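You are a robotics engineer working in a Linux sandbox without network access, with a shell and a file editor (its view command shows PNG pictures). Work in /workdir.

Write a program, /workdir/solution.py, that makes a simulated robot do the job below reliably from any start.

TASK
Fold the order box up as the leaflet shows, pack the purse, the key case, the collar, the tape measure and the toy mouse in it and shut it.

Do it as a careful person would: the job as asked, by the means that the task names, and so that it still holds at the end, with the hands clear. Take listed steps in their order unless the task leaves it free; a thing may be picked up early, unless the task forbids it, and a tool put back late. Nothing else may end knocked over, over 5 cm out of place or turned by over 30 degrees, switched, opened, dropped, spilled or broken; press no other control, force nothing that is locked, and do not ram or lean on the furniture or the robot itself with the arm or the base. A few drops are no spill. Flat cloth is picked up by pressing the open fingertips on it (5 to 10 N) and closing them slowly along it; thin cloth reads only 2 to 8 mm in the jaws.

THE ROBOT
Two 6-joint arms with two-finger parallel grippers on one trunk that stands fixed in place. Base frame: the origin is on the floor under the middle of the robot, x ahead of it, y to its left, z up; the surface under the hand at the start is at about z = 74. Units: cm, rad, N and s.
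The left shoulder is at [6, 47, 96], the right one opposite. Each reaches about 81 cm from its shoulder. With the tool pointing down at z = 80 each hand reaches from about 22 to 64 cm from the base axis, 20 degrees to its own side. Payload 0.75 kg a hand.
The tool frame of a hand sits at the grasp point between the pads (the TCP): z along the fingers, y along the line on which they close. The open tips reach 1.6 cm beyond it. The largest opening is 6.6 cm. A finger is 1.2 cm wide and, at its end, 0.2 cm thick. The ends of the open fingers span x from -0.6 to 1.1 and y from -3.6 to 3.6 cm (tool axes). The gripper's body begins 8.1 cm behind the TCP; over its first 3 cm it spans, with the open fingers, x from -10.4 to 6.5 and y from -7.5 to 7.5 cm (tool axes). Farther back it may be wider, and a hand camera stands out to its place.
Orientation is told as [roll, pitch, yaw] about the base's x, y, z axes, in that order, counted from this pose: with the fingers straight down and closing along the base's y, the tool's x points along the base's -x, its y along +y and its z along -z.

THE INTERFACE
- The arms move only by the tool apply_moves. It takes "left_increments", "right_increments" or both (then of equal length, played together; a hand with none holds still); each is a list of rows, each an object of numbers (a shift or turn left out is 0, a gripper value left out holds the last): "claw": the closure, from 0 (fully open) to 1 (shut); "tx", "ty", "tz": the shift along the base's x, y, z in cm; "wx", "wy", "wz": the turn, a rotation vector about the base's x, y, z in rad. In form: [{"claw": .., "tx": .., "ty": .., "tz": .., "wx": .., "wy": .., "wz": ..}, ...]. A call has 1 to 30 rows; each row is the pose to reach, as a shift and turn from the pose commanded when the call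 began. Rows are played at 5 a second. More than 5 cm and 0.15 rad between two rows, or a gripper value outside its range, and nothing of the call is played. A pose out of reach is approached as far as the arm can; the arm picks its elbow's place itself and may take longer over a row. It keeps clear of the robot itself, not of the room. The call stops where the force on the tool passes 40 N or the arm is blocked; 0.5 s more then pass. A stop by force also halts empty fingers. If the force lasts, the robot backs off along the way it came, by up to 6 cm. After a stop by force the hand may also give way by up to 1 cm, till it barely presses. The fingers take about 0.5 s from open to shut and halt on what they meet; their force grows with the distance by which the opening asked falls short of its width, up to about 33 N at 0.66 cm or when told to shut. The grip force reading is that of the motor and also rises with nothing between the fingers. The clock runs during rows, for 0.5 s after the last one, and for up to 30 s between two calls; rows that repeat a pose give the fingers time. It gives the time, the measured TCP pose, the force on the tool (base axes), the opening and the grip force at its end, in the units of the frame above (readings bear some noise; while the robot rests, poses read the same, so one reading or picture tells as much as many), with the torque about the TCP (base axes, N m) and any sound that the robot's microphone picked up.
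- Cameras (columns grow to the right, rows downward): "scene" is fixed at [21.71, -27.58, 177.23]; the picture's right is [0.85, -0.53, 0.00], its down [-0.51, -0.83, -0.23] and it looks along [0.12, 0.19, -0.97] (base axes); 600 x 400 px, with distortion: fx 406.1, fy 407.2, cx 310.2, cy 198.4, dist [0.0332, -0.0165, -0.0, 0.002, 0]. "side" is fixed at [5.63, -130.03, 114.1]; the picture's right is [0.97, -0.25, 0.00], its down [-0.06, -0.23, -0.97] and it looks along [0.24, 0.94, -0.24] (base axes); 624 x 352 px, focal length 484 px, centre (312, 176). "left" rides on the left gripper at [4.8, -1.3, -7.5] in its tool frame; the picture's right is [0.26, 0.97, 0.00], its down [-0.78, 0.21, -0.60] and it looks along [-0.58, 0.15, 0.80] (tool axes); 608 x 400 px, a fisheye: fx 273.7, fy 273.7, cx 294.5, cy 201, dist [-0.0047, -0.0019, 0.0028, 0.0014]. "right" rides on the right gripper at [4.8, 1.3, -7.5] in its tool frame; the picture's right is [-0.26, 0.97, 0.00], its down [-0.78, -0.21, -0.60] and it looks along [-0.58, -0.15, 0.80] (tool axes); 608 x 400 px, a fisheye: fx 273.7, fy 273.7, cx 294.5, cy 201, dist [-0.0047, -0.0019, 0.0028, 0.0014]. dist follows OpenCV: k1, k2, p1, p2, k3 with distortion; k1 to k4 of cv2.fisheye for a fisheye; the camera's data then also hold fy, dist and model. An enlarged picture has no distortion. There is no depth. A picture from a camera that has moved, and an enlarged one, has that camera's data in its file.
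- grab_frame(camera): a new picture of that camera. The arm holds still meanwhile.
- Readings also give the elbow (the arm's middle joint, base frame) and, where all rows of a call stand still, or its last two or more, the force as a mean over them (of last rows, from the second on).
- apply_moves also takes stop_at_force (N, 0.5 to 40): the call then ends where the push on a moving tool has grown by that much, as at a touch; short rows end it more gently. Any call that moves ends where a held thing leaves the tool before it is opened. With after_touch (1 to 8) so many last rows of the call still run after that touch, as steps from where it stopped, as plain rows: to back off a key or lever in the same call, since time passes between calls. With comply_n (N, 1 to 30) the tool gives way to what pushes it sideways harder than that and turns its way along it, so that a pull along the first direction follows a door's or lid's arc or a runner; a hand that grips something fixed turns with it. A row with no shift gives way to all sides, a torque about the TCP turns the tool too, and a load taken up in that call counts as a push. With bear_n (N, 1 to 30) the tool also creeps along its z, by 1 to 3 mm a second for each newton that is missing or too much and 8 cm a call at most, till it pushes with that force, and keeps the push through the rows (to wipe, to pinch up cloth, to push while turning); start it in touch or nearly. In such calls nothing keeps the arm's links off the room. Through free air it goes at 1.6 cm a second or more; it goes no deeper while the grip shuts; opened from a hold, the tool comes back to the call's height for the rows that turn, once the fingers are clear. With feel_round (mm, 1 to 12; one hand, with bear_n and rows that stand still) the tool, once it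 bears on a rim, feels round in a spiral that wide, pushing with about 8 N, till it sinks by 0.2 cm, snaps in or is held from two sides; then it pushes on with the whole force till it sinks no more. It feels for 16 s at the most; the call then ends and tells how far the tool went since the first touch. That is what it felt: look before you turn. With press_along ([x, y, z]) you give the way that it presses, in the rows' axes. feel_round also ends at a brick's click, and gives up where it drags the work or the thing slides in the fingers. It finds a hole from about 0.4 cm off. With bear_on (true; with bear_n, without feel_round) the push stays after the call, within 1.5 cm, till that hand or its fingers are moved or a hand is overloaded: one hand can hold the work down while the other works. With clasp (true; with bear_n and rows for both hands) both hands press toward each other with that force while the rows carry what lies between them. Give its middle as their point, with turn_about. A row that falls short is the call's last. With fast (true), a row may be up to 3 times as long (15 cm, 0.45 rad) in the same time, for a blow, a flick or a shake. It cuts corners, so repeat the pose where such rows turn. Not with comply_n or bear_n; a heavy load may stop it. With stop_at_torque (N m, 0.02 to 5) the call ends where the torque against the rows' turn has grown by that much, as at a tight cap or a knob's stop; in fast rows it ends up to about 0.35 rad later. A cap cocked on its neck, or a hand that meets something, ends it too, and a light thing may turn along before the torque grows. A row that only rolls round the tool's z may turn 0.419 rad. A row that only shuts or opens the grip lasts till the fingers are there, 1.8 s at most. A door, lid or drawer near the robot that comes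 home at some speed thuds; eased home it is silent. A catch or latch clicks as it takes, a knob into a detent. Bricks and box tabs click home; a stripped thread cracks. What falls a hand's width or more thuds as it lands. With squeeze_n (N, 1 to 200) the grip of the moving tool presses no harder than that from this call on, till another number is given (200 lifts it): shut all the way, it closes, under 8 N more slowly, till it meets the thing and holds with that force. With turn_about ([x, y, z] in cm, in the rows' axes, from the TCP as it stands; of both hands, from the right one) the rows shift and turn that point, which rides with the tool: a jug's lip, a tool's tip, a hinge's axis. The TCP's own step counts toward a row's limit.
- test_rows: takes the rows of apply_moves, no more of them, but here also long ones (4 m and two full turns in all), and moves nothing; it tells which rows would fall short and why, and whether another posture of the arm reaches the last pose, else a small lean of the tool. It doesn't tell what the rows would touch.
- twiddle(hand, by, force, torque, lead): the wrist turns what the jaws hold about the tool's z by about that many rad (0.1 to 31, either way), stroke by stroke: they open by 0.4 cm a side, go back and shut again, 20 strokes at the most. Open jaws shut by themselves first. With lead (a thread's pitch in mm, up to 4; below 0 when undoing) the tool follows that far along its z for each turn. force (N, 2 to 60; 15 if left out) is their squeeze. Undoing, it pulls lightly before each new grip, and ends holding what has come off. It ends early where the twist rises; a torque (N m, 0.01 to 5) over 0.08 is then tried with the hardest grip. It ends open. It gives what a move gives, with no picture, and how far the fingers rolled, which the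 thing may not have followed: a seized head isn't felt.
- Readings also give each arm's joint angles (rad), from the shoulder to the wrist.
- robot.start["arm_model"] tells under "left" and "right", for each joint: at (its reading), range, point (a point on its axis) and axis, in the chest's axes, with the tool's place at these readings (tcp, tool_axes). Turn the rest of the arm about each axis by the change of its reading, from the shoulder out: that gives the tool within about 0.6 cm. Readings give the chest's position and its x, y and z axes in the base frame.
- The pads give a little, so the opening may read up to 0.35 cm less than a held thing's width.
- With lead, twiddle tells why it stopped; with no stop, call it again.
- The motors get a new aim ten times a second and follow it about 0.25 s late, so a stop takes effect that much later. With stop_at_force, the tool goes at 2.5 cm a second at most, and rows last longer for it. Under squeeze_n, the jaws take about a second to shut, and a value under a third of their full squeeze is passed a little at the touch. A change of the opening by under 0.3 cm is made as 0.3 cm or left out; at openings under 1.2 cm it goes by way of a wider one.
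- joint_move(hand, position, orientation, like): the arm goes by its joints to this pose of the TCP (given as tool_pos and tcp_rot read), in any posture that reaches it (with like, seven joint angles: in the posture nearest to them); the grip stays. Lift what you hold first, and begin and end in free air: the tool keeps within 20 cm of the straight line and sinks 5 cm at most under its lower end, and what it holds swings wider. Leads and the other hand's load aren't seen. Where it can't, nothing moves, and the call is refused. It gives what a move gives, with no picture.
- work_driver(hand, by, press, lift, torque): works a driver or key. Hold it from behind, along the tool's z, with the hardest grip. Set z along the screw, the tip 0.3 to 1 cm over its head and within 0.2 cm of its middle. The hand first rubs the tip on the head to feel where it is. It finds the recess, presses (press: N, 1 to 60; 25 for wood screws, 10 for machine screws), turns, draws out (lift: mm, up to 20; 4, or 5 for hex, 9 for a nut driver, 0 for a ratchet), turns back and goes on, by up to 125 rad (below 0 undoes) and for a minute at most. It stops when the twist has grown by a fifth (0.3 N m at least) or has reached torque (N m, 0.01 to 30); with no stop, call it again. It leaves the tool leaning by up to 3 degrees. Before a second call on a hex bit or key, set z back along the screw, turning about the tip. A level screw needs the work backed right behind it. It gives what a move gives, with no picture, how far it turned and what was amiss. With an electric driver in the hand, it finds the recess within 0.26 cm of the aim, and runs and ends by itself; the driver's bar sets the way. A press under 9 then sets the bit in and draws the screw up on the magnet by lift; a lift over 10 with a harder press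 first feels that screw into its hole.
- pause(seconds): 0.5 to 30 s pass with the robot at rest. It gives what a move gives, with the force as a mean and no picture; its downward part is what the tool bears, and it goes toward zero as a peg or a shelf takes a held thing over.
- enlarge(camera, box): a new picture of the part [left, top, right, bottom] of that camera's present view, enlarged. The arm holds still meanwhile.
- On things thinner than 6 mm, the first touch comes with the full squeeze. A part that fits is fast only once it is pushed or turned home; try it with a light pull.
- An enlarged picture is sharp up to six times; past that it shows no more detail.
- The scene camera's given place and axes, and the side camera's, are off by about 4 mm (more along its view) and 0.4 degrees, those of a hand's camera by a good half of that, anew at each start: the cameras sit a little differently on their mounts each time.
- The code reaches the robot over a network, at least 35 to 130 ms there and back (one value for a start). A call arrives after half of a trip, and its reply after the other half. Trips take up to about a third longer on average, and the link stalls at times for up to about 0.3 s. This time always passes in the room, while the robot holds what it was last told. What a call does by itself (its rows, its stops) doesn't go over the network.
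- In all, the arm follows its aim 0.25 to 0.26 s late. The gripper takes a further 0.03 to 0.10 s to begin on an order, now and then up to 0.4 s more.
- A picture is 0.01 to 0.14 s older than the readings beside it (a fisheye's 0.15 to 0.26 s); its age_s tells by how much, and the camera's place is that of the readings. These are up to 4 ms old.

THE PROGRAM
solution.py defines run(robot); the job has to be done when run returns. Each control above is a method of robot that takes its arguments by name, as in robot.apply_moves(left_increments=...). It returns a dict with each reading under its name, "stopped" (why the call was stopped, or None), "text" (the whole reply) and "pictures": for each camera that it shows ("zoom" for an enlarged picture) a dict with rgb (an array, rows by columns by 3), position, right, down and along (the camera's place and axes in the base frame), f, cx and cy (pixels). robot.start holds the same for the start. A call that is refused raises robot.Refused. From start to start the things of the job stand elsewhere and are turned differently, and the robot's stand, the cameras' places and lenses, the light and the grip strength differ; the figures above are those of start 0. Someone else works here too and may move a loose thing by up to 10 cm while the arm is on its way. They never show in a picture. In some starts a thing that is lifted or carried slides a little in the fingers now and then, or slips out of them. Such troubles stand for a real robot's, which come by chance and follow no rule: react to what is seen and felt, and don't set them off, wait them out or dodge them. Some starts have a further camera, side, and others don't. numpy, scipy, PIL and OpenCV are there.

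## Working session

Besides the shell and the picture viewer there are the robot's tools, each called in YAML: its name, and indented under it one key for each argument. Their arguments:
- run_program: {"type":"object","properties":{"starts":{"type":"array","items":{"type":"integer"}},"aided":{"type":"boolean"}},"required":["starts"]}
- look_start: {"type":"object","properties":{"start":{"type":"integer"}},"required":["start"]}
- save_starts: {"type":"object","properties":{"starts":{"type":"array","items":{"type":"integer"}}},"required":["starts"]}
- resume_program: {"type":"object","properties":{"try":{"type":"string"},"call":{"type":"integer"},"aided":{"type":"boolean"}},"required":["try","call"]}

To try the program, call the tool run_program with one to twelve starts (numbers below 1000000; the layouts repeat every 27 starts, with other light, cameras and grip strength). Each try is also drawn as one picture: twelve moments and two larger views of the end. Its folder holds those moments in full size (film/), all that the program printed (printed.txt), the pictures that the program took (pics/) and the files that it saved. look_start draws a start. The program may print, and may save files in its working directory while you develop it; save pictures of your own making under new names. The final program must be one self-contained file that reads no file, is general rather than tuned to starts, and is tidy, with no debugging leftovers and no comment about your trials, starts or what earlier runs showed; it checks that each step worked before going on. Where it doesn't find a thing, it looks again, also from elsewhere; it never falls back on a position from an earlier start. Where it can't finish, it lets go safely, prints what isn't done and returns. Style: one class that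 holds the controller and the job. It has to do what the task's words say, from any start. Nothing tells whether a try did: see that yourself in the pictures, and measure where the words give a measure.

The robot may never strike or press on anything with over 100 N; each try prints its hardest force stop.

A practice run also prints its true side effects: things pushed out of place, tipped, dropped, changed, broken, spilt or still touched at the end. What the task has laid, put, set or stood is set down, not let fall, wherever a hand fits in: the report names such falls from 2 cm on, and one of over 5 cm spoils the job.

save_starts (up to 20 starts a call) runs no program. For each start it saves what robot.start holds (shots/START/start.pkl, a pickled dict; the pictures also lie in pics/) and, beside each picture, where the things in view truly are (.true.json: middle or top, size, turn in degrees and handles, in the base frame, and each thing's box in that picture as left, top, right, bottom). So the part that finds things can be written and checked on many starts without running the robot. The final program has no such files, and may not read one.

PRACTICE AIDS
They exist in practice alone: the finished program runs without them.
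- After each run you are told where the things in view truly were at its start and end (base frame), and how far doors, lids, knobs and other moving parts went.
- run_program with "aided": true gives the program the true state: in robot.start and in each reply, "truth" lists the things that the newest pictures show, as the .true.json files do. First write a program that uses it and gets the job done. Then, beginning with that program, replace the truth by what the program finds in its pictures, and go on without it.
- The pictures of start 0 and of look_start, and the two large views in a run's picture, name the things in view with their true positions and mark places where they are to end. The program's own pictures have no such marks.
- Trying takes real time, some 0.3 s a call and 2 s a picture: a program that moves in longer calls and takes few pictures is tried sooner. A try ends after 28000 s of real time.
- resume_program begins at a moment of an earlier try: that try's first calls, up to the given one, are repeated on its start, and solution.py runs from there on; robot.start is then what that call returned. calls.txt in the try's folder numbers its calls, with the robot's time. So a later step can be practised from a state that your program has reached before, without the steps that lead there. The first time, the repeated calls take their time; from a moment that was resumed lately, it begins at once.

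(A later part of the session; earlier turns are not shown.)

```bash
cd /workdir; cat src/30_fold.py
```

```text
    # ---------------------------------------------------------------- folding

    def stance(self, side, toward, tilt=0., lean=0., skew=0., bulge=1):
        """Tool axes for a pair of fingers, and which of them stands on the given side (box axes).

        tilt lowers that finger, lean lays the hand over toward the second direction, skew turns it
        about the upright; the hand's bulge points that way too (1) or the other way (-1).
        """
        tilt, lean, skew = np.radians([tilt, lean, skew])
        side, toward = self.along(*side), self.along(*toward)
        out, over = side * np.cos(skew) + toward * np.sin(skew), toward * np.cos(skew) - side * np.sin(skew)
        back = (UP * np.cos(tilt) + out * np.sin(tilt)) * np.cos(lean) + over * np.sin(lean)
        tool = axes(-back, out * np.cos(tilt) - UP * np.sin(tilt))
        return (tool, 1) if tool[:, 0] @ toward * bulge < 0 else (tool * [-1, -1, 1], -1)

    def leaning(self, hand, point, lean):
        """Tool axes of a hand that leans toward its shoulder, its bulge on the upper side."""
        home = unit((self.arms[hand].point[1] - point) * [1, 1, 0])
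        tool = axes(-UP * np.cos(np.radians(lean)) - home * np.sin(np.radians(lean)), np.cross(UP, home))
        return tool if tool[:, 0] @ home > 0 else tool * [-1, -1, 1]

    def shift_blank(self, place):
        """Slides the blank to a place, a fingertip of each hand pressing on it."""
        def choose(hand, v, best):
            leans = sorted(range(0, 45, 5), key=lambda lean: abs(lean - best))
            for u, lean in itertools.product((np.clip(32 - self.at(0, v)[0], 0, 6), -7), leans):
                spots[hand], tools[hand] = (u, v), self.leaning(hand, self.at(u, v), lean)
                if all(self.reaches(hand, self.at(u, v, 0, box), tools[hand]) for box in (self.box, place)):
                    return
            raise Trouble(f'the {hand} hand does not reach the box')

        spots, tools = {}, {}
        choose('left', 1.5 if self.standing else 11 if self.folds['inner wall'] else 16.5, 25)
        choose('right', -18, 10)
        self.play({hand: self.flight(hand, self.at(*spots[hand], 7), tools[hand], 0) for hand in HANDS})
        self.play({hand: self.line(hand, [self.at(*spots[hand], 1.2)], step=2.5) for hand in HANDS})
        level = dict.fromkeys(HANDS, .3)
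        for _ in range(2):      # a fingertip that sinks below its aim has not yet met the card
            self.play({hand: self.line(hand, [(self.at(*spots[hand], level[hand]), None, None, -9 * UP)], step=.4)
                       for hand in HANDS})
            level = {hand: min(level[hand], self.tip(hand)[2] - self.table) for hand in HANDS}
            print('  level', np.array(list(level.values())), end='')  #D
        travel = {hand: self.at(*spots[hand], 0, place) - self.at(*spots[hand]) for hand in HANDS}
        count = int(max(map(np.linalg.norm, travel.values())) / .8) + 1
        between = [self.box + (place - self.box) * share for share in np.arange(1, count + 1) / count]
        push = {hand: 4 * unit(travel[hand]) - 9 * UP for hand in HANDS}
        self.play({hand: [self.line(hand, [(self.at(*spots[hand], level[hand], box), None, None, push[hand])])[-1]
                          for box in between] for hand in HANDS}, rest=1)
        self.play({hand: self.line(hand, [(self.at(*spots[hand], z, place), None, None, FREE) for z in (.8, 8)])
                   for hand in HANDS})

    def touch_down(self, hand, point, newtons, finger=0):
        """Sets a fingertip on a surface near this point and presses so hard; gives the point of touch."""
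        self.move(hand, point + .9 * UP, finger=finger, step=3)
        self.move(hand, point + .1 * UP, (point, None, None, -newtons * UP), finger=finger, step=.45)
        return np.r_[point[:2], self.tip(hand, finger)[2]]

    def insist(self, hand, point, direction, finger=0, most=22):
        """Pushes harder along a direction till the fingertip has come as far as this point."""
        push = max(self.arms[hand].push @ direction, 0)
        for _ in range(5):
            short = (point - self.tip(hand, finger)) @ direction
            if short < .12 or push >= most:
                break
            push = min(push + 2 + 7 * short, most)
            self.move(hand, (point, None, None, push * direction), finger=finger, rest=1)

    def hold(self, hand, v, lean, opening, newtons):
        """Presses the base panel on the table, leaning toward the hand's own side."""
        if self.holder == hand:
            return
        self.park(*HANDS)
        tool, _ = self.stance((1, 0), (0, 1 if hand == 'left' else -1), lean=lean)
        spot = self.at(0, v, CARD + .1 + .6 * np.sin(np.radians(lean)))
        self.fly(hand, spot + 8.5 * tool[:, 2] / tool[2, 2], tool, opening)
        self.touch_down(hand, spot, newtons)
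        self.holder = hand

    def crack(self, edge, side, width, toward, bulge, roll, span, bite, hand='right'):
        """Starts a flat panel's crease and gives a picture of it.

        One fingertip pins the card behind the crease, the other bites on the cut edge, and the hand rolls
        over the first.  A short first stroke leaves the edge a little off the table for a better bite.
        """
        def tool(tilt):
            return self.stance(side, toward, tilt, 0, 0, bulge)[0]

        def roll_to(*tilts, opening=None, rest=0):
            arm.opening = self.width(hand)
            pivot = np.r_[self.tip(hand, -outer)[:2], spot[2] + CARD]
            self.move(hand, *((pivot, tool(tilt), opening, press) for tilt in tilts), finger=-outer, step=9, rest=rest)
            log.append(self.width(hand))  #D

        def twist():
            return np.cross(out, UP) @ self.reply[hand + '_torque']

        arm, out, outer = self.arms[hand], self.along(*side), self.stance(side, toward, 0, 0, 0, bulge)[1]
        spot, press = self.at(*edge, .1) + .4 * out, -22 * UP - 2 * out
        self.fly(hand, spot + 6 * UP - out, tool(3.4), min(OPEN, width + span), outer)
        self.touch_down(hand, spot, 13, outer)
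        self.move(hand, (spot - .6 * out, None, None, -14 * UP - 4 * out), finger=outer, step=.3)
        log = [self.tip(hand, outer)[2] - self.table]  #D
        spot, level = self.tip(hand, outer) + .15 * UP, 2.4
        self.move(hand, (spot, None, None, press), (spot, tool(2.9)), finger=outer)
        lost_to_friction = np.clip(24 - np.linalg.norm(self.reply[hand + '_ft_force']), 0, 8)
        press = press - lost_to_friction * UP
        self.move(hand, (spot, None, None, press), (spot, tool(level)), finger=outer)
        first = twist()
        twists = [first]  #D
        while level > -.5 and twist() > max(first - .4, -.35):      # till the inner fingertip takes the load
            level -= .3
            self.move(hand, (spot, tool(level)), finger=outer)
            twists.append(twist())  #D
        log += [level, -press[2], self.width(hand)]  #D
        self.grip(hand, width - .1, 8)
        roll_to(level - .8, level - 1.6)
        roll_to(level - 1.6, opening=min(OPEN, self.width(hand) + .45), rest=3)
        roll_to(level - .7, level + .2)
        self.grip(hand, width - .3, bite)
        log.append(self.width(hand))  #D
        roll_to(*(level - np.array([.5, 1.2, 2, 3, 4])))
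        roll_to(*np.linspace(-4.5, -13, 7))
        roll_to(*np.linspace(-15, -roll, 9), rest=6)
        print('  crack', bite, np.round(log, 2), 'g', self.reply[hand + '_grip_force'], 'F', np.linalg.norm(self.reply[hand + '_ft_force']).round(), np.round(twists, 1))  #D
        pivot = self.tip(hand, -outer)
        self.move(hand, (pivot, None, min(OPEN, arm.opening + .5), FREE), (pivot + .8 * UP, None, OPEN),
                  pivot + 7 * UP - 6 * out, finger=-outer)
        self.grip(hand, OPEN, 200)
        return self.snap(hand)

    def fold_over(self, name, hinge, side, toward, width, angle, dwell, lean, tilt=3., slide=0., hand='right'):
        """Hooks a started panel by its edge and lays it over, so that it stays standing; gives a picture of it."""
        def ray(degrees):
            return out * np.cos(np.radians(degrees)) + UP * np.sin(np.radians(degrees))

        tool, finger = self.stance(side, toward, tilt, lean)
        hinge, out, over = self.at(*hinge, .1 + .6 * np.sin(np.radians(lean))), self.along(*side), self.along(*toward)
        now, reach = self.folds[name], width - 1.2
        below = hinge + width * ray(now) - min(1.5, width * ray(now)[2] - .1) * UP
        self.fly(hand, np.r_[(below + 1.2 * out)[:2], hinge[2] + 8], tool, OPEN, finger)
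        self.move(hand, below + 1.2 * out + 1.4 * UP, finger=finger, step=3)
        self.move(hand, below + 1.2 * out, below + .2 * out, below - .6 * out + .4 * UP,
                  *(hinge + width * ray(degrees) - .8 * out - 1.2 * UP
                    for degrees in (30, 45, 60) if degrees > now + 12),
                  *[(hinge + reach * ray(80) + slide * over, None, 2.5)] * int(now < 60),
                  *((hinge + reach * ray(degrees) + slide * over, None, 2.5) for degrees in np.linspace(100, angle, 3)),
                  finger=finger, step=.9)
        self.insist(hand, hinge + reach * ray(angle) + slide * over, ray(angle + 90), finger)
        d=self.tip(hand,finger)-hinge; print('  tip angle',round(np.degrees(np.arctan2(d[2],d@out))),'r',round(np.hypot(d[2],d@out),1),'push',np.linalg.norm(self.arms[hand].push).round())  #D
        self.see('  over', hinge, half=9)  #D
        self.wait(dwell)
        back = (reach, angle - 25), (reach, .62 * angle), (width + 1.5, .6 * angle)
        self.move(hand, *((hinge + radius * ray(degrees) + slide * over, None, None, FREE) for radius, degrees in back),
                  (hinge + 12 * UP + slide * over, None, OPEN), finger=finger, step=1.2, rest=2)
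        return self.snap(hand)

    def fold_ear(self, name, hand, lean):
        """Sweeps an ear round with the outer fingertip, low down, then squeezes it toward its wall; gives a picture."""
        def spot(beyond, inside):
            return self.at((9.1 - inside) * su, (8.25 + beyond) * sv, 1.7)

        def arc(radius, degrees):
            return spot(radius * np.cos(np.radians(degrees)), radius * np.sin(np.radians(degrees)))

        su, sv, now = 1 if 'far' in name else -1, 1 if 'front' in name else -1, round(self.folds[name])
        tilted, outer = self.stance((su, 0), (0, sv), 4, lean)
        tool = self.stance((su, 0), (0, sv), 0, lean)[0]
        self.fly(hand, arc(5.2, now - 30) + 7 * UP, tilted, OPEN, outer)
        self.move(hand, arc(5.2, now - 30), finger=outer)
        self.move(hand, *(arc(4.5, degrees) for degrees in np.linspace(now, 100, 6)),
                  (spot(-.6, 2.5), tool, 2.), spot(1.1, 2.5), finger=outer, step=.9)
        self.move(hand, (spot(1.1, -1.8), None, 6.3), (spot(-1.5, -1.5), None, 5.8), (spot(-2.5, -.3), None, 3.8),
                  (spot(-3.4, 0), None, 2.2), finger=outer, step=.9)
        self.see('  squeezed', spot(0, 0), half=9)  #D
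        self.wait(3)
        self.move(hand, (spot(-2.5, -.2), None, 3.8), (spot(-1.5, -.4), None, 4.8), (spot(1.5, -1), None, 5.4),
                  spot(2.5, -1), spot(4, -1) + 6 * UP, (spot(5, -.5) + 10 * UP, None, OPEN),
                  finger=outer, step=1.2, rest=2)
        return self.snap(hand)

    def raise_front(self, hand='left'):
        """Hooks the inner wall's edge and lifts the front wall against the ears, which sets its crease."""
        def arc(radius, degrees):
            return self.at(0, 8.45 + radius * np.cos(np.radians(degrees)), radius * np.sin(np.radians(degrees)))

        tool, outer = self.stance((0, 1), (-1, 0), 30, 0, 0, -1)
        self.fly(hand, self.at(0, 20.6, 7), tool, OPEN, outer)
        self.move(hand, self.at(0, 20.6, 1.5), finger=outer, step=3)
        self.move(hand, self.at(0, 20.6, .4), self.at(0, 18.2, .5), arc(9.7, 15),
                  *(arc(9.6, degrees) for degrees in (30, 45, 60, 75, 90, 102)), finger=outer, step=.9)
        self.see('  up', self.at(0, 8, 4), half=11)  #D
        self.wait(2)
        self.move(hand, arc(9.6, 75), arc(10.5, 55), arc(14, 48), finger=outer, step=2)
        self.see('  free', self.at(0, 10, 4), half=11)  #D

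    def astride(self, v, z, tilt, opening, newtons=0.):
        """A stop for the inner one of two fingers on either side of the front wall."""
        tool, _ = self.stance((0, 1), (-1, 0), tilt, np.interp(tilt, (12, 45), (14, 0)), 0, -1)
        return self.at(0, v, z), tool, opening, -newtons * UP

    def roll_front(self, hand='left'):
        """Rolls the inner wall over the ears with one finger while the other backs the wall."""
        stop, inner = self.astride, -self.stance((0, 1), (-1, 0), 0, 0, 0, -1)[1]
        self.fly(hand, *stop(17.5, 8, 45, OPEN)[:3], inner)
        self.move(hand, self.at(0, 8.3, 8), self.at(0, 6.3, 8.4), stop(4.6, 7.3, 33, 5.3), finger=inner, step=.9)
        self.see('  over', self.at(0, 8, 4), half=11); self.show(hand,'  ',inner)  #D
        self.move(hand, stop(4.1, 5.6, 14, 4.9), stop(4.2, 4.2, 6, 4.5), stop(5, 2.6, 3, 3.7, 4),
                  stop(6, 1.5, 0, 2.6, 4), stop(6.2, .5, 0, 2.4, 8), finger=inner, step=.5, rest=1)
        self.see('  low', self.at(0, 8, 4), half=11); self.show(hand,'  ',inner)  #D
        # The tabs have to ride over the base, so the finger pushes at the very foot and lifts a little.
        self.move(hand, stop(6.2, .5, 0, 2.4), stop(7, .65, 0, 1.55), stop(7.9, .9, 0, .6),
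                  finger=inner, step=.3, rest=2)

    def straddle_front(self, hand='left'):
        """Comes down over the rolled front wall with a finger on either side."""
        stop, inner = self.astride, -self.stance((0, 1), (-1, 0), 0, 0, 0, -1)[1]
        self.fly(hand, *stop(5.5, 9, 0, 4.8)[:3], inner)
        self.move(hand, stop(5.5, 1.8, 0, 4.8), stop(7.9, 1.6, 0, .6), finger=inner, step=.9, rest=2)

    def seat_front(self, hand='left'):
        """Pinches the wall, wipes the tabs down into their slots with a light grip and presses them home."""
        self.grip(hand, 0, 200)
        self.see('  pinched', self.at(0, 8, 4), half=11); self.show(hand)  #D
        self.grip(hand, 0, 6)
        self.move(hand, (self.tip(hand) - .4 * UP, None, None, -18 * UP), step=.2, rest=3)
        self.see('  wiped', self.at(0, 8, 4), half=11); self.show(hand)  #D
        self.grip(hand, 3, 200)
        self.move(hand, (self.at(0, 8.2, 1), None, None, FREE), self.at(0, 8.2, 8))
        top, tool = self.at(0, 8.2, 5.5), self.stance((1, 0), (0, 1), lean=5)[0]
        self.fly(hand, top + 2.5 * UP, tool, 0)
        self.touch_down(hand, top, 20)
        self.see('  seated', self.at(0, 8, 4), half=11)  #D
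        self.move(hand, (top + UP, None, None, FREE), (top + 7 * UP, None, OPEN), rest=2)
        return self.snap(hand)

    def swung(self, degrees, length=1., height=0.):
        """A length along a panel that has swung up from the back by so many degrees, and a height over it."""
        c, s = np.cos(np.radians(degrees)), np.sin(np.radians(degrees))
        return self.along(0, height * s - length * c, length * s + height * c)

    def lift_lid(self, hand='right'):
        """Lifts the lid by its near wing, which swivels between the pads; the pull bends the back wall's crease."""
        def stop(degrees, length=14.8, height=3., opening=None, pull=0.):
            normal = self.along(-1, 0) + self.swung(degrees, 0, .22)
            fingers = self.swung(.2 * degrees, 0, -1)
            tool = axes(fingers - unit(normal) * (fingers @ unit(normal)), normal)
            return hinge + self.swung(degrees, length, height), tool, opening, self.swung(degrees, pull, .6 * pull)

        hinge = self.at(-8.15, -8.45)
        self.fly(hand, *stop(0, height=9, opening=5)[:3])
        self.move(hand, stop(0))
        self.grip(hand, 0, 12, 2)
        self.move(hand, *(stop(degrees, pull=3.5) for degrees in range(8, 65, 8)))
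        self.see('  lifted', self.at(0, -18, 6), half=18, both=1); self.show(hand)  #D
        self.wait(3)
        self.move(hand, *(stop(degrees) for degrees in (54, 44, 34, 26)), rest=1)
        self.see('  lowered', self.at(0, -18, 6), half=18, both=1); self.show(hand)  #D
        self.move(hand, stop(26, opening=4), stop(32, 15, 10, 4), step=2.5)
        self.grip(hand, OPEN, 200)
        return self.snap(hand)

    def push_lid(self, wall, lid, length, lean, push=0.):
        """A stop for the closed fingers on the lid's outside, at these angles of the back wall and the lid."""
        point = self.at(0, -8.45) + self.swung(wall, 5.55) + self.swung(wall + lid, length, -.45)
        return point, self.stance((1, 0), (0, -1), lean=lean)[0], 0, self.swung(wall + lid, 0, push)

    def raise_lid(self, hand='right'):
        """Goes under the lid and pushes the back wall upright."""
        self.fly(hand, self.at(0, -33, 14), self.stance((1, 0), (0, -1), lean=45)[0], 0)
        self.move(hand, self.at(0, -32, 3), self.at(0, -26.3, 3), step=2.5)
        self.see('  under', self.at(0, -18, 6), half=18, both=1)  #D
        self.move(hand, *(self.push_lid(wall, lid, 13 + wall / 100, 45) for wall, lid in
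                          ((20, 0), (35, 2), (50, 4), (65, 6), (80, 8), (92, 12))), step=2)
        self.see('  up', self.at(0, -10, 10), half=18, both=1)  #D
        self.wait(8)
        self.move(hand, self.push_lid(75, 5, 14, 45), self.push_lid(50, 0, 16, 45), (self.at(0, -31, 18), None, OPEN),
                  step=2.5, rest=2)
        return self.snap(hand)

    def shut(self):
        """The right hand swings the lid over and spans its crease; the left tucks the flap in and presses it home."""
        def tool(tilt):
            return self.stance((0, -1), (-1, 0), tilt, 5, 0, -1)[0]

        def span(lid, push, gap=0.):
            foot, start, ray = self.at(0, -8.65 - gap, 4.1), hinge + self.swung(90 + lid, 0, -.15), self.swung(90 + lid)
            ahead = (start - foot) @ ray
            point = start + ray * (np.sqrt(ahead ** 2 + OPEN ** 2 - (start - foot) @ (start - foot)) - ahead)
            return point, tool(np.degrees(np.arcsin((point - foot)[2] / OPEN))), OPEN, self.swung(90 + lid, 0, push)

        def flap(lid, bend, off=.25, push=0.):
            point = hinge + self.swung(90 + lid, 16.1) + self.swung(90 + lid + bend, 2.3, -off)
            return point, tool(-40), 0, self.swung(90 + lid + bend, 0, push)

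        P = self.at(0, 0, 6)  #D
        hinge, top = self.at(0, -8.45, 5.55), self.at(0, 8.1, 5.9)
        front = -self.stance((0, -1), (-1, 0), 0, 0, 0, -1)[1]
        self.park(*HANDS)
        self.fly('left', top + 4 * UP, self.stance((1, 0), (0, 1), lean=40)[0], 0)
        self.touch_down('left', top, 12)
        self.fly('right', self.at(0, -33, 16), tool(45), 0)
        self.move('right', self.at(0, -30, 5), step=3)
        self.move('right', *(self.push_lid(wall, lid, 13 + wall / 100, 45)[0] for wall, lid in
                             ((25, 0), (35, 2), (50, 4), (65, 6), (80, 8), (91, 12))), finger=front, step=1.6)
        self.see('  up', P, half=14)  #D
        self.move('right', (self.push_lid(90, 18, 11, 45)[0], None, OPEN), self.push_lid(90, 25, 7, 45)[0],
                  finger=front, step=1)
        self.see('  slid', P, half=14)  #D
        self.move('right', span(38, 3, 1.6), span(53, 3), finger=front, step=.5)
        self.see('  spanned', P, half=14)  #D
        self.move('left', (top + self.along(0, .4, .6), None, None, FREE), self.at(0, 14, 11), step=2.5)
        self.fly('left', self.at(0, 13, 13), tool(-40), 0)
        self.move('right', span(60, 3), span(66, 3), finger=front, step=.4)
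        self.see('  left off', P, half=14); self.show('right','',front)  #D
        self.move('left', flap(66, 62, 1.5), flap(66, 72), step=1)
        for lid, bend in ((67, 88), (69, 102), (74, 104), (80, 100)):
            self.play({'left': self.line('left', [flap(lid, bend, push=3)], step=.4),
                       'right': self.line('right', [span(lid, 3)], front, step=.12)}, rest=1)
            self.see(f'  tuck {lid} {bend}', P, half=11); self.show('left'); self.show('right','',front)  #D
        self.move('left', (self.at(0, 9, 7.5), None, None, FREE), self.at(0, 9, 10), (self.at(0, 6.5, 9.5), tool(-25)))
        self.see('  in', P, half=11)  #D
        home = self.at(0, 6.5, 5.6)
        self.play({'left': self.line('left', [self.at(0, 6.5, 6), (home, None, None, -2 * UP)], step=.4),
                   'right': self.line('right', [span(85, 2)], front, step=.1)})
        self.insist('left', home, -UP, most=10)
        self.see('  pressed', P, half=11, both=1); self.show('left')  #D
        self.wait(10)
        self.move('right', (self.aim('right') + self.along(0, -1, 1), None, None, FREE), self.at(0, -11, 15), step=1.5)
        self.see('  right off', P, half=11, both=1)  #D
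        self.move('left', (self.at(0, 6.5, 6.5), None, None, FREE), self.at(0, 9, 14), step=1)

    def press_lid(self, hand='left'):
        """Presses a lid home that stands ajar."""
        self.fly(hand, self.at(0, 5, 13), self.stance((1, 0), (0, 1), lean=20)[0], 0)
        self.move(hand, self.at(0, 6.5, 8), self.at(0, 6.5, 6), (self.at(0, 6.5, 5.6), None, None, -2 * UP), step=.4)
        self.insist(hand, self.at(0, 6.5, 5.6), -UP, most=10)
        self.wait(15)
        self.move(hand, (self.at(0, 6.5, 6.5), None, None, FREE), self.at(0, 9, 14), step=1)

    def lid_is_down(self, hand='left'):
        """Looks at the front: the bright lid has to begin right at the top of the duller wall."""
        self.fly(hand, self.at(0, 17, 12), self.stance((1, 0), (0, 1), lean=25, bulge=-1)[0], OPEN, rest=2)
        cam, grid = self.snap(hand), plan(2.5, (-4, 2.4), (4.1, 10.1))
        self.park(hand)
        colours = sample(cam.image, project(cam, self.at(grid[..., 0], grid[..., 1], 5.7)))
        light = np.percentile(colours[..., 1], 75, axis=0)
        bright = light > .75 * light.max()
        edge = grid[0, bright, 1].max()
        print('  lid', (100 * light / self.white[hand][1]).round().astype(int), edge)  #D
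        return light.max() > .6 * self.white[hand][1] and 7.4 < edge < 9.9 and bright[grid[0, :, 1] < edge].all()
```

```bash
cd /workdir; cat src/40_job.py; cat dev/x9.py; cat dev/mk.sh; cat dev/final.sh
```

```text
    # ---------------------------------------------------------------- the job

    def attempt(self, action, names, expected, settings, slack=0):
        """Does an action that gives a picture; then finds the box afresh, and how these panels stand."""
        try:
            cam = action()
        except Trouble as trouble:
            self.recover(trouble)
            cam, slack = self.overhead(self.at(0, -7), 30), 0
            settings = [setting for setting in settings if not 0 < setting[0] < 30]     # too slight to see from above
        self.folds.update(zip(names, expected))
        self.look()
        self.judge(cam, names, settings, slack)
        return self.folds[names[0]]

    def bend(self, name, action, expected, least, angles, slack=0):
        """Repeats an action till the panel stands at so many degrees at least."""
        for _ in range(9):
            if self.attempt(action, [name], [expected], [[angle] for angle in angles], slack) >= least:
                return
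        raise Trouble(f'the {name} does not fold')

    def place(self, x, y, degrees=0., within=.7):
        """Slides the box till it lies at a place."""
        place = np.array([x, y, np.radians(degrees)])
        for attempt in range(9):
            if np.abs((self.box - place) * [1, 1, 22]).max() < within + min(.2 * attempt, .7):
                return
            self.park(*HANDS)
            try:
                self.shift_blank(place + (place - self.box) * [0, 0, .35])      # it turns less than the fingers
                self.box = place
            except Trouble as trouble:
                self.recover(trouble)
            self.look()
        raise Trouble('the box does not slide to its place')

    def prepare(self):
        for hand in HANDS:
            self.synchronise(hand)
        self.park(*HANDS)
        for hand in HANDS:
            self.survey(hand)
        for hand in HANDS:
            self.sound(hand)
        self.calibrate()
        self.look()
        self.map_table()

    def clear_room(self):
        for name in sorted(GOODS, key=lambda name: -self.goods[name][1]):
            self.bring(name, into_box=False)
        self.look()

    def start_crease(self, name):
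        def action():
            self.place(*place)
            return self.crack(*how, next(bites))

        near, far, bites = min(45., self.leaflet - 16.5), min(40.5, self.leaflet - 17.2), itertools.cycle((10, 8, 13))
        place, *how = {'inner wall': ((36.7, -15.3, 7), (-2.2, 19.69), (0, 1), 5.39, (1, 0), 1, 39, .72),
                       'near wall': ((near, -13), (-14.53, -4), (-1, 0), 5.43, (0, -1), -1, 33, .8),
                       'near wing': ((near, -13, 0, 1.6), (-13.45, -23), (-1, 0), 4.65, (0, -1), -1, 31, 1.1),
                       'far wall': ((far, -13), (14.53, -5), (1, 0), 5.43, (0, -1), -1, 31, .8),
                       'far wing': ((far, -13, 0, 1.6), (13.45, -23), (1, 0), 4.65, (0, -1), -1, 30, 1.1),
                       'flap': ((far, -8.2), (0, -34.7), (0, -1), 4.6, (1, 0), 1, 30, 1.1)}[name]
        self.bend(name, action, 12, 7, range(0, 31), slack=3)

    def start_creases(self):
        for name in ('inner wall', 'near wall', 'near wing', 'far wall', 'far wing', 'flap'):
            self.start_crease(name)

    def stand(self, name, hold, expected, least, *how, **options):
        def action():
            if next(tries) and self.folds[name] < 20:       # the fingertip has not got under its edge
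                self.folds[name] = 0
                self.start_crease(name)
                self.place(x, y)
            self.hold('left', *hold)
            return self.fold_over(name, *how, **options)

        (x, y, _), tries = self.box, itertools.count()
        self.bend(name, action, expected, least, range(0, 120))

    def raise_sides(self):
        self.place(min(40.5, self.leaflet - 17.2), -8.2)
        hold = (5, 28, 4, 18)
        self.stand('near wall', hold, 89, 80, (-9.1, -2), (-1, 0), (0, -1), 5.43, 150, 18, lean=6, tilt=8, slide=4)
        self.stand('far wall', hold, 90, 80, (9.1, -3), (1, 0), (0, -1), 5.43, 145, 18, lean=16, slide=2)

    def turn_ear(self, name, hand, lean):
        def action():
            self.hold(*(('left', 5, 28, 4, 18) if hand == 'right' else ('right', -3.6, 35, 0, 18)))
            return self.fold_ear(name, hand, lean)

        self.folds[name] = -28
        self.bend(name, action, 88, 70, range(-60, 120, 2))

    def turn_ears(self):
        self.turn_ear('far back ear', 'right', 18)
        self.turn_ear('near back ear', 'right', 18)
        self.turn_ear('near front ear', 'left', 20)
        self.turn_ear('far front ear', 'left', 30)

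    def lock_front(self):
        def action():
            self.hold('right', -3.6, 35, 0, 18)
            if self.folds['front wall'] < 30:
                self.raise_front()
            self.roll_front() if self.folds['front wall'] < 80 else self.straddle_front()
            return self.seat_front()

        locked, self.clicks = (90, 88, 92), 0
        for _ in range(5):
            standing = self.attempt(action, ('front wall', 'wall top', 'inner wall'), locked,
                                    [(0, 0, 11), (48, 0, 13), (50, 52, 61), locked]) > 80
            print('  clicks',self.clicks)  #D
            if standing and self.clicks >= 2:
                self.standing = True
                return
        raise Trouble('the front wall does not lock')

    def ready_lid(self):
        self.place(38.8, 4.8)
        hold = (-15.5, 35, 5, 21)
        self.stand('near wing', hold, 95, 86, (-8.8, -24), (-1, 0), (0, -1), 4.65, 161, 5, lean=16)
        self.stand('far wing', hold, 97, 86, (8.8, -24), (1, 0), (0, -1), 4.65, 160, 5, lean=16)
        self.stand('flap', hold, 65, 45, (2, -30.1), (0, -1), (1, 0), 4.6, 118, 3, lean=5, tilt=20)
        self.park(*HANDS)

    def raise_back(self):
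        def lift():
            self.hold('left', -1, 28, 4.5, 18)
            return self.lift_lid()

        def push():
            self.hold('left', -1, 28, 4.5, 18)
            return self.raise_lid()

        self.bend('back wall', lift, 18, 10, range(0, 60))
        self.bend('back wall', push, 34, 24, range(0, 70))

    def pack(self):
        for name in [*GOODS, *GOODS]:       # the second round finds them all in place
            self.bring(name, into_box=True)

    def close(self):
        names, covered = ('back wall', 'lid', 'flap'), False
        for _ in range(4):
            try:
                self.press_lid() if covered else self.shut()
            except Trouble as trouble:
                self.recover(trouble)
            self.park(*HANDS)
            cam = self.overhead(self.at(0, -7), 30)
            covered = not any(self.spot(cam, name, self.goods[name][:2], 6) for name in ('tape measure', 'purse'))
            self.folds.update(zip(names, (90, 90, 90)))
            if not covered:
                self.judge(cam, names, [(wall, lid, 70) for wall in range(24, 67, 6) for lid in range(6, 49, 6)])
            self.look()
            if covered and self.lid_is_down():
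                return
        raise Trouble('the lid does not shut')

    def work(self):
        steps = [('measure the arms', self.prepare), ('make room', self.clear_room),
                 ('start the creases', self.start_creases), ('raise the sides', self.raise_sides),
                 ('turn the ears in', self.turn_ears), ('lock the front wall', self.lock_front),
                 ('fold the wings and the flap', self.ready_lid), ('raise the back', self.raise_back),
                 ('pack the goods', self.pack), ('shut the lid', self.close)]
        for done, (_, step) in enumerate(steps):
            try:
                step()
            except (Trouble, self.robot.Refused) as trouble:
                print(f'Stopped, as {trouble}. Still to do: {", ".join(what for what, _ in steps[done:])}.')
                with contextlib.suppress(Trouble, self.robot.Refused):
                    self.let_go()
                return
        print('The box is folded, packed and shut.')

def run(robot):
    if robot.start['time']<400:
        j=Dev.load(robot,'094_start90','clear_room'); j.place(36.7,-15.3,7); return
    j=Dev.load(robot,'094_start89','turn_ears'); j.take(robot.start); j.verbose=1; j.only=('front','top','inner')
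    for h,a in j.arms.items():
        p=j.forward(a,a.read); a.command,a.origin,a.lost,a.opening=a.read.copy(),(p.tcp,p.tool),True,j.width(h); j.settle(h)
    j.synchronise('right',3); j.park('left','right')
    if robot.start['time']>1000: j.folds.update({'front wall':50,'wall top':52,'inner wall':61})
    j.look(); j.see('begin',j.at(0,8,4),half=11)
    j.lock_front()
#!/bin/bash
cd /workdir; cat src/[0-8]*.py dev/devbase.py dev/$1.py > solution.py; python3 -m py_compile solution.py
#!/bin/bash
cd /workdir; cat src/*.py | grep -v '#D$' > ${1:-solution.py}; python3 -m py_compile ${1:-solution.py}
```

```bash
cd /workdir; cat src/20_sight.py
```

```text
    # ---------------------------------------------------------------- cameras

    @staticmethod
    def camera(picture):
        return SimpleNamespace(
            image=cv2.GaussianBlur(np.asarray(picture['rgb'], np.float32), (0, 0), .6),
            position=np.array(picture['position'], float),
            axes=np.array([picture['right'], picture['down'], picture['along']], float).T,
            fx=picture['f'], fy=picture.get('fy', picture['f']), cx=picture['cx'], cy=picture['cy'],
            dist=picture.get('dist'), model=picture.get('model'))

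    def overhead(self, centre=None, radius=None):
        """A picture of the scene camera, enlarged about a point if one is given."""
        if centre is None:
            picture = self.robot.grab_frame(camera='scene')['pictures']['scene']
        else:
            size = np.array(self.scene.image.shape[1::-1], float)
            half = size * min(.5, self.scene.fx * radius / np.linalg.norm(centre - self.scene.position) / size[1])
            middle = np.clip(project(self.scene, centre), half, size - half)
            box = np.r_[middle - half, middle + half].round().astype(int).tolist()
            picture = self.robot.enlarge(camera='scene', box=box)['pictures']['zoom']
        cam = self.camera(picture)
        cam.hand, cam.given = None, (cam.position, cam.axes)
        return nudged(cam, self.scene_error)

    def snap(self, hand):
        """A picture of a hand's camera, placed where that camera truly is."""
        arm, reply = self.arms[hand], self.reply
        cam = self.camera(self.robot.grab_frame(camera=hand)['pictures'][hand])
        tool = Rotation.from_euler('xyz', reply[hand + '_tcp_rot']).as_matrix() @ HOME
        cam.mount = tool.T @ (cam.position - reply[hand + '_tool_pos']), tool.T @ cam.axes
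        cam.hand, cam.read, cam.way = hand, arm.read.copy(), arm.way.copy()
        cam.weight = self.forward(arm, arm.read).weight
        cam.position, cam.axes = self.mounted(cam, arm.error)
        return cam

    def mounted(self, cam, error):
        pose = self.forward(self.arms[cam.hand], cam.read + self.deviation(error, cam.way, cam.weight))
        return pose.tcp + pose.tool @ (cam.mount[0] + error[18:21]), pose.tool @ turn(error[21:]) @ cam.mount[1]

    # ---------------------------------------------------------------- the blank

    def at(self, u, v, z=0., box=None):
        x, y, _ = self.box if box is None else box
        return self.along(u, v, z, box) + [x, y, self.table]

    def along(self, u, v, z=0., box=None):
        yaw = (self.box if box is None else box)[2]
        return np.stack(np.broadcast_arrays(u, v, z), -1) @ turn(yaw * UP).T

    def local(self, point):
        return (point - self.at(0, 0)) @ turn(self.box[2] * UP)

    def panels(self, box=None, folds=None):
        """The corners of every panel, in the base frame."""
        box, folds = self.box if box is None else box, self.folds.values() if folds is None else folds
        frames, corners = {None: (turn(box[2] * UP), self.at(0, 0, CARD / 2, box))}, []
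        for (name, (parent, (du, dv), outline)), degrees in zip(PANELS.items(), folds):
            (rot, shift), outline = frames[parent], np.c_[outline, np.zeros(len(outline))]
            step = turn(np.radians(degrees) * np.array([dv, -du, 0]))
            frames[name] = rot, shift = rot @ step, shift + rot @ (outline[0] - step @ outline[0])
            corners.append(outline @ rot.T + shift + CARD / 2 * UP)
        return corners

    @staticmethod
    def rim(panels):
        """Points all round each panel, and points a little farther along its edge."""
        corners = np.concatenate(panels)
        return BETWEEN[0] @ corners, BETWEEN[1] @ corners

    @staticmethod
    def silhouette(polygons, shape):
        mask = np.zeros(shape[:2], np.uint8)
        for polygon in polygons:
            cv2.fillPoly(mask, [np.clip(polygon * 8, -1e5, 1e5).round().astype(np.int32)], 1, shift=3)
        return mask

    def edges(self, cam, panels, reach):
        """Seeks the box's outline against the table, up to reach pixels off: which rim points, where, which way."""
        points, ahead = self.rim(panels)
        pixels = project(cam, points)
        run = project(cam, ahead) - pixels
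        out = run[:, ::-1] * [1, -1] / (np.linalg.norm(run, axis=1)[:, None] + 1e-9)
        polygons = np.split(pixels, np.cumsum(BETWEEN[2])[:-1])
        mask = self.silhouette(polygons, cam.image.shape)
        inside = [np.max([ndimage.map_coordinates(mask, (pixels + side * gap * out).T[::-1], order=0)
                          for gap in (2.5, 4, 6)], 0).astype(int) for side in (-1, 1)]
        out *= (inside[0] - inside[1])[:, None]
        # The outside of a standing panel takes on the table's colour, so that its top would pass for its foot.
        normals = [unit(np.cross(corners[1] - corners[0], corners[-1] - corners[0])) for corners in panels]
        dull = self.silhouette([polygon for polygon, corners, normal in zip(polygons, panels, normals)
                                if normal @ (cam.position - corners[0]) < 0 and normal[2] > -.7], cam.image.shape)
        out *= 1 - ndimage.map_coordinates(dull, (pixels - 2 * out).T[::-1], order=0)[:, None]
        steps = np.arange(-reach - 3, reach + 3.01, .5)
        colour = sample(cam.image, pixels[:, None] + steps[:, None] * out[:, None]) + 5
        red, blue = colour[..., 0], colour[..., 2]
        drop = blue[:, 4:-8] - blue[:, 8:-4]
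        pale = np.log(blue / red)
        card = (pale[:, :-12] - pale[:, 12:] > .15) & (blue[:, :-12] > 80) & (red[:, 12:] > .45 * red[:, :-12])
        score, rows = np.where(card, drop, 0), np.arange(len(points))
        best = np.clip(score.argmax(1), 1, drop.shape[1] - 2)
        before, peak, after = (drop[rows, best + k] for k in (-1, 0, 1))
        found = (score[rows, best] > 10) & (peak >= before) & (peak >= after)
        offset = steps[6:-6][best] + .25 * (before - after) / np.minimum(before - 2 * peak + after, -1e-3)
        return found, (pixels + offset[:, None] * out)[found], out[found]

    def register(self, cam, reaches):
        """Places the camera so that the flat blank fits its picture; None if it does not."""
        def misses(x):
            return np.r_[((project(nudged(cam, x), points) - pixels) * out).sum(1), .3 * x[:3], 3 * x[3:]]

        panels, change = self.panels(), np.zeros(6)
        for reach in reaches:
            found, pixels, out = self.edges(nudged(cam, change), panels, reach)
            if found.sum() < 40:
                return None
            points = self.rim(panels)[0][found]
            fit = least_squares(misses, change, loss='cauchy', f_scale=max(reach / 6, .3))
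            change = fit.x
        if (np.abs(fit.fun[:-6]) < .5).sum() < max(40, .7 * found.sum()):
            return None
        placed = nudged(cam, change)
        spread = np.linalg.inv(fit.jac.T @ fit.jac) * .3 ** 2
        return SimpleNamespace(position=self.local(placed.position), axes=turn(-self.box[2] * UP) @ placed.axes,
                               spread=spread)

    def locate(self, cam, reaches=(16, 8, 4, 2), least=50):
        """Fits the box's place and its folds to its outline in a picture; True if they fit."""
        def misses(x):
            off = ((project(cam, self.rim(self.panels(x[:3], x[3:]))[0][found]) - pixels) * out).sum(1)
            return np.r_[off / np.sqrt(1 + (off / max(reach / 5, .6)) ** 2), (x - expected) / doubt]

        expected = x = np.r_[self.box, list(self.folds.values())]
        doubt = np.array([3, 3, .2] + [3 if degrees else .2 for degrees in self.folds.values()])
        for reach in reaches:
            found, pixels, out = self.edges(cam, self.panels(x[:3], x[3:]), reach)
            if found.sum() < least:
                return False
            fit = least_squares(misses, x, x_scale=doubt, max_nfev=12)
            x = fit.x
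        spread = np.sqrt(np.diag(np.linalg.inv(fit.jac.T @ fit.jac)))
        fitting = (np.abs(fit.fun[:-len(x)]) < .5).sum()
        self.quality = found.sum(), (np.abs(fit.fun[:-len(x)]) < .5).sum(), spread[:3] * [1, 1, 20]  #D
        if fitting < max(least, .6 * found.sum()) or (spread[:3] * [1, 1, 20]).max() > .25:
            return False
        self.box = x[:3]
        self.seen = dict(zip(PANELS, x[3:]))  #D
        return True

    def judge(self, cam, names, settings, slack=0):
        """Takes that setting of these panels' folds which fits a picture best, by outline and brown cut edges.

        The outline may lie so many pixels off as slack tells.
        """
        def outlines(setting):
            panels = self.panels(folds={**self.folds, **dict(zip(names, setting))}.values())
            return np.split(project(cam, self.rim(panels)[0]), np.cumsum(BETWEEN[2])[:-1])

        rgb = (cam.image + 4) / self.white[cam.hand]
        pale, light = np.log(rgb[..., 2] / rgb[..., 0]), rgb.max(-1)
        card = np.where(light > .25, np.clip((pale + .22) / .1, -1, np.clip((light - .4) / .2, 0, 1)), -.1)
        card = np.pad(card, slack)
        lines = cv2.dilate(cv2.morphologyEx(pale, cv2.MORPH_BLACKHAT, np.ones((7, 7))), np.ones((3, 3)))
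        lines = np.clip(lines / .12, 0, 1) * ndimage.binary_erosion(light > .25, iterations=3)
        if 'ear' in names[0]:       # an ear shows against the base, while the box's own outline would mislead
            lines *= ndimage.binary_erosion(self.silhouette(outlines([90]), pale.shape), iterations=7)
        scores = []
        for setting in settings:
            polygons = outlines(setting)
            own = np.concatenate([polygon for name, polygon in zip(PANELS, polygons) if name in names])
            _, best, _, shift = cv2.minMaxLoc(match(card, self.silhouette(polygons, pale.shape)))
            scores.append(best + 30 * ndimage.map_coordinates(lines, (own + shift - slack).T[::-1], order=1).sum())
        self.folds.update(zip(names, settings[np.argmax(scores)]))

    def plan_view(self, cam, grid, height=0.):
        """The picture's colours at these points of the table's plan."""
        return sample(cam.image, project(cam, np.insert(grid, 2, self.table + height, -1))) + 4

    def balance(self, cam):
        """Notes the colour of white in this camera: by the flat blank and, as that may glare, the wood round it."""
        card, wood = (self.at(*plan(1, (-13 - more, -28 - more), (13 + more, 13 + more)).reshape(-1, 2).T)[:, :2]
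                      for more in (0, 12))
        colours = self.plan_view(cam, card)
        self.white[cam.hand] = np.median(colours[colours[:, 1] > .75 * np.percentile(colours[:, 1], 95)], 0)
        tint, light = self.tints(cam, wood)
        tint = tint[(np.linalg.norm(tint - WOOD, axis=1) < .15) & (light > .5)]
        if len(tint) > 50:
            self.white[cam.hand][::2] *= np.exp(np.median(tint, 0) - WOOD)

    def tints(self, cam, grid, height=0.):
        """Colour and brightness at these points of the table's plan."""
        rgb = self.plan_view(cam, grid, height) / self.white[cam.hand]
        return np.log(rgb[..., ::2] / rgb[..., 1:2]), rgb.max(-1)

    def search(self, cam):
        """Seeks the box, folded as it should be by now, anywhere on the table."""
        view = self.plan_view(cam, plan(2))
        pale, bright = np.log(view[..., 2] / view[..., 0]), view[..., 1]
        lit = bright > .55 * np.percentile(bright, 90)
        card = np.where(lit & (pale > np.percentile(pale[lit], [20, 85]).mean()), 1, -1).astype(np.float32)
        card = cv2.copyMakeBorder(card, 80, 80, 80, 80, cv2.BORDER_CONSTANT, value=-1)
        best, (x, y, turned) = (-np.inf,), self.box
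        for yaw in turned + np.radians(np.arange(-60, 61, 3) if self.places else np.arange(-180, 180, 3)):
            rays = (corners - cam.position for corners in self.panels((x, y, yaw)))
            shadows = (cam.position + ray * (self.table - cam.position[2]) / ray[:, 2:] for ray in rays)
            inside = self.silhouette([(shadow[:, 1::-1] - [y, x]) * 2 + 80 for shadow in shadows], (161, 161))
            ring = cv2.dilate(inside, np.ones((11, 11))) - inside
            score = match(card, inside / inside.sum() - ring / ring.sum())
            if self.places:
                score -= np.linalg.norm(plan(2) - [x, y], axis=-1) > 16
            row, column = np.unravel_index(score.argmax(), score.shape)
            best = max(best, (score.max(), 10 + row / 2, -75 + column / 2, yaw))
        self.box = np.array(best[1:])

    def look(self):
        """Finds the box afresh; the hands go out of the view, though one that holds it only if it must."""
        self.park(*(hand for hand in HANDS if hand != self.holder))
        was = self.box
        for attempt in range(3):
            if attempt:
                self.park(*HANDS)
                self.search(self.overhead())
            if self.locate(self.overhead(self.at(0, -7), 30 + 6 * attempt), least=50 if self.holder else 80):
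                return
            self.box = was
        raise Trouble('the box is not to be seen')

    def viewpoints(self, hand):
        """Fingertip places and tool axes from which a hand sees the flat blank, with its joints set variously."""
        side = 1 if hand == 'left' else -1
        for u, v, z, lean, yaw in ((-8, 13, 15, 0, -70), (4, 12, 14, 20, -130), (3, 10, 14, 30, -80),
                                   (-10, 7, 14, 20, 10), (-6, 20, 12, 0, -110), (-10, 10, 14, 0, -20)):
            tool = turn([-side * np.radians(lean), 0, 0]) @ turn(side * np.radians(yaw) * UP) @ HOME
            point = np.maximum(self.at(u, side * (v + 3) - 3, z), [29, -99, 0])
            for nearer in range(0, 24, 2):
                q = self.posture(hand, point + [0, side * nearer, 0] - tool @ TIP, tool)
                if q is not None and q[2] > .6:
                    yield point + [0, side * nearer, 0], tool
                    break

    def survey(self, hand):
        """Looks at the flat blank from overhead and from all round, and fits the errors; the hands are parked."""
        for attempt in range(4):
            self.search(self.overhead())
            cam, place, views = self.overhead(self.at(0, -7), 33 + 2 * attempt), len(self.places), []
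            seen = self.register(cam, (16, 8, 4, 2))
            if not seen:
                continue
            self.places.append(self.box.copy())
            self.views.append((None, place, cam.given, seen))
            self.calibrate()
            for point, tool in self.viewpoints(hand):
                self.fly(hand, point + attempt * UP, tool, OPEN, rest=2)
                cam = self.snap(hand)
                seen = self.register(cam, (35, 20, 10, 4, 2))
                if seen:
                    if hand not in self.white:
                        self.balance(cam)
                    cam.image = None
                    views.append((hand, place, cam, seen))
            self.look()
            print('  views', hand, len(views), self.box - self.places[place])  #D
            if len(views) >= 4 - attempt // 2 and np.abs((self.box - self.places[place]) * [1, 1, 20]).max() < .3:
                self.views += views
                return self.calibrate()
        raise Trouble(f'the {hand} hand does not get a good look at the flat box')

    def sound(self, hand):
        """Presses the fingertips on the flat blank here and there, which tells how high they truly are."""
        arm = self.arms[hand]
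        for u, v in ((-11, -23), (11, -23), (12, 0), (6, 17), (-6, 17), (-11, 0)):
            distance = np.linalg.norm((self.at(u, v) - arm.point[1])[:2])
            lean = np.clip(1.3 * (distance - 48), 0, 30)
            spot = self.at(u, v, CARD - .05 + .6 * np.sin(np.radians(lean)))
            tool = self.leaning(hand, spot, lean)
            if distance > 30 and spot[0] > 26 and self.reaches(hand, spot, tool):
                self.fly(hand, spot + 7 * UP, tool, 0)
                self.touch_down(hand, spot, 13)
                self.touches.append((hand, arm.read.copy(), arm.way.copy(), spot[2] - self.table))
                print('  touch', hand, spot[:2], round(self.tip(hand)[2] - spot[2], 2))  #D
                self.move(hand, (spot + UP, None, None, FREE), spot + 7 * UP, step=2.5)
        self.park(hand)

    def calibrate(self):
        """Fits the arms' errors, the scene camera's and the blank's places to all views and touches of the blank."""
        floor = np.diag([.04] * 3 + [.002] * 3) ** 2
        weights = [np.linalg.cholesky(np.linalg.inv(seen.spread + (floor if hand else floor / 100))).T
                   for hand, _, _, seen in self.views]

        def misses(x):
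            errors, scene, places = dict(zip(HANDS, x[:48].reshape(2, 24))), x[48:54], x[55:].reshape(-1, 3)
            out = [(errors[hand] - ERROR_MEAN) / ERROR_SPREAD for hand in HANDS]
            out += [scene / ([.5] * 3 + [.007] * 3), [(x[54] - 74) / .3], (places - self.places).ravel() / 5]
            for (hand, place, cam, seen), weight in zip(self.views, weights):
                position, rot = (self.mounted(cam, errors[hand]) if hand else
                                 (cam[0] + scene[:3], turn(scene[3:]) @ cam[1]))
                frame = turn(places[place, 2] * UP)
                out.append(weight @ np.r_[frame @ seen.position + [*places[place, :2], x[54]] - position,
                                          rotvec(frame @ seen.axes @ rot.T)])
            for hand, read, way, height in self.touches:
                arm = self.arms[hand]
                pose = self.forward(arm, read + self.deviation(errors[hand], way, self.forward(arm, read).weight))
                out.append([((pose.tcp + pose.tool @ TIP)[2] - x[54] - height) / .07])
            return np.concatenate(out)

        start = np.r_[self.arms['left'].error, self.arms['right'].error, self.scene_error, self.table,
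                      np.ravel(self.places)]
        fit = least_squares(misses, start, x_scale='jac', max_nfev=10)
        fit = least_squares(misses, fit.x, loss='soft_l1', f_scale=2, x_scale='jac', max_nfev=15)
        self.arms['left'].error, self.arms['right'].error = fit.x[:24], fit.x[24:48]
        self.scene_error, self.table = fit.x[48:54], fit.x[54]
        self.places = list(fit.x[55:].reshape(-1, 3))
        self.box = self.places[-1].copy()
        print('  calibrated', self.table.round(2), fit.fun[len(fit.fun) - len(self.touches):] * .07, *(arm.error[18:21] for arm in self.arms.values()))  #D
        for hand in HANDS:
            self.settle(hand)
```

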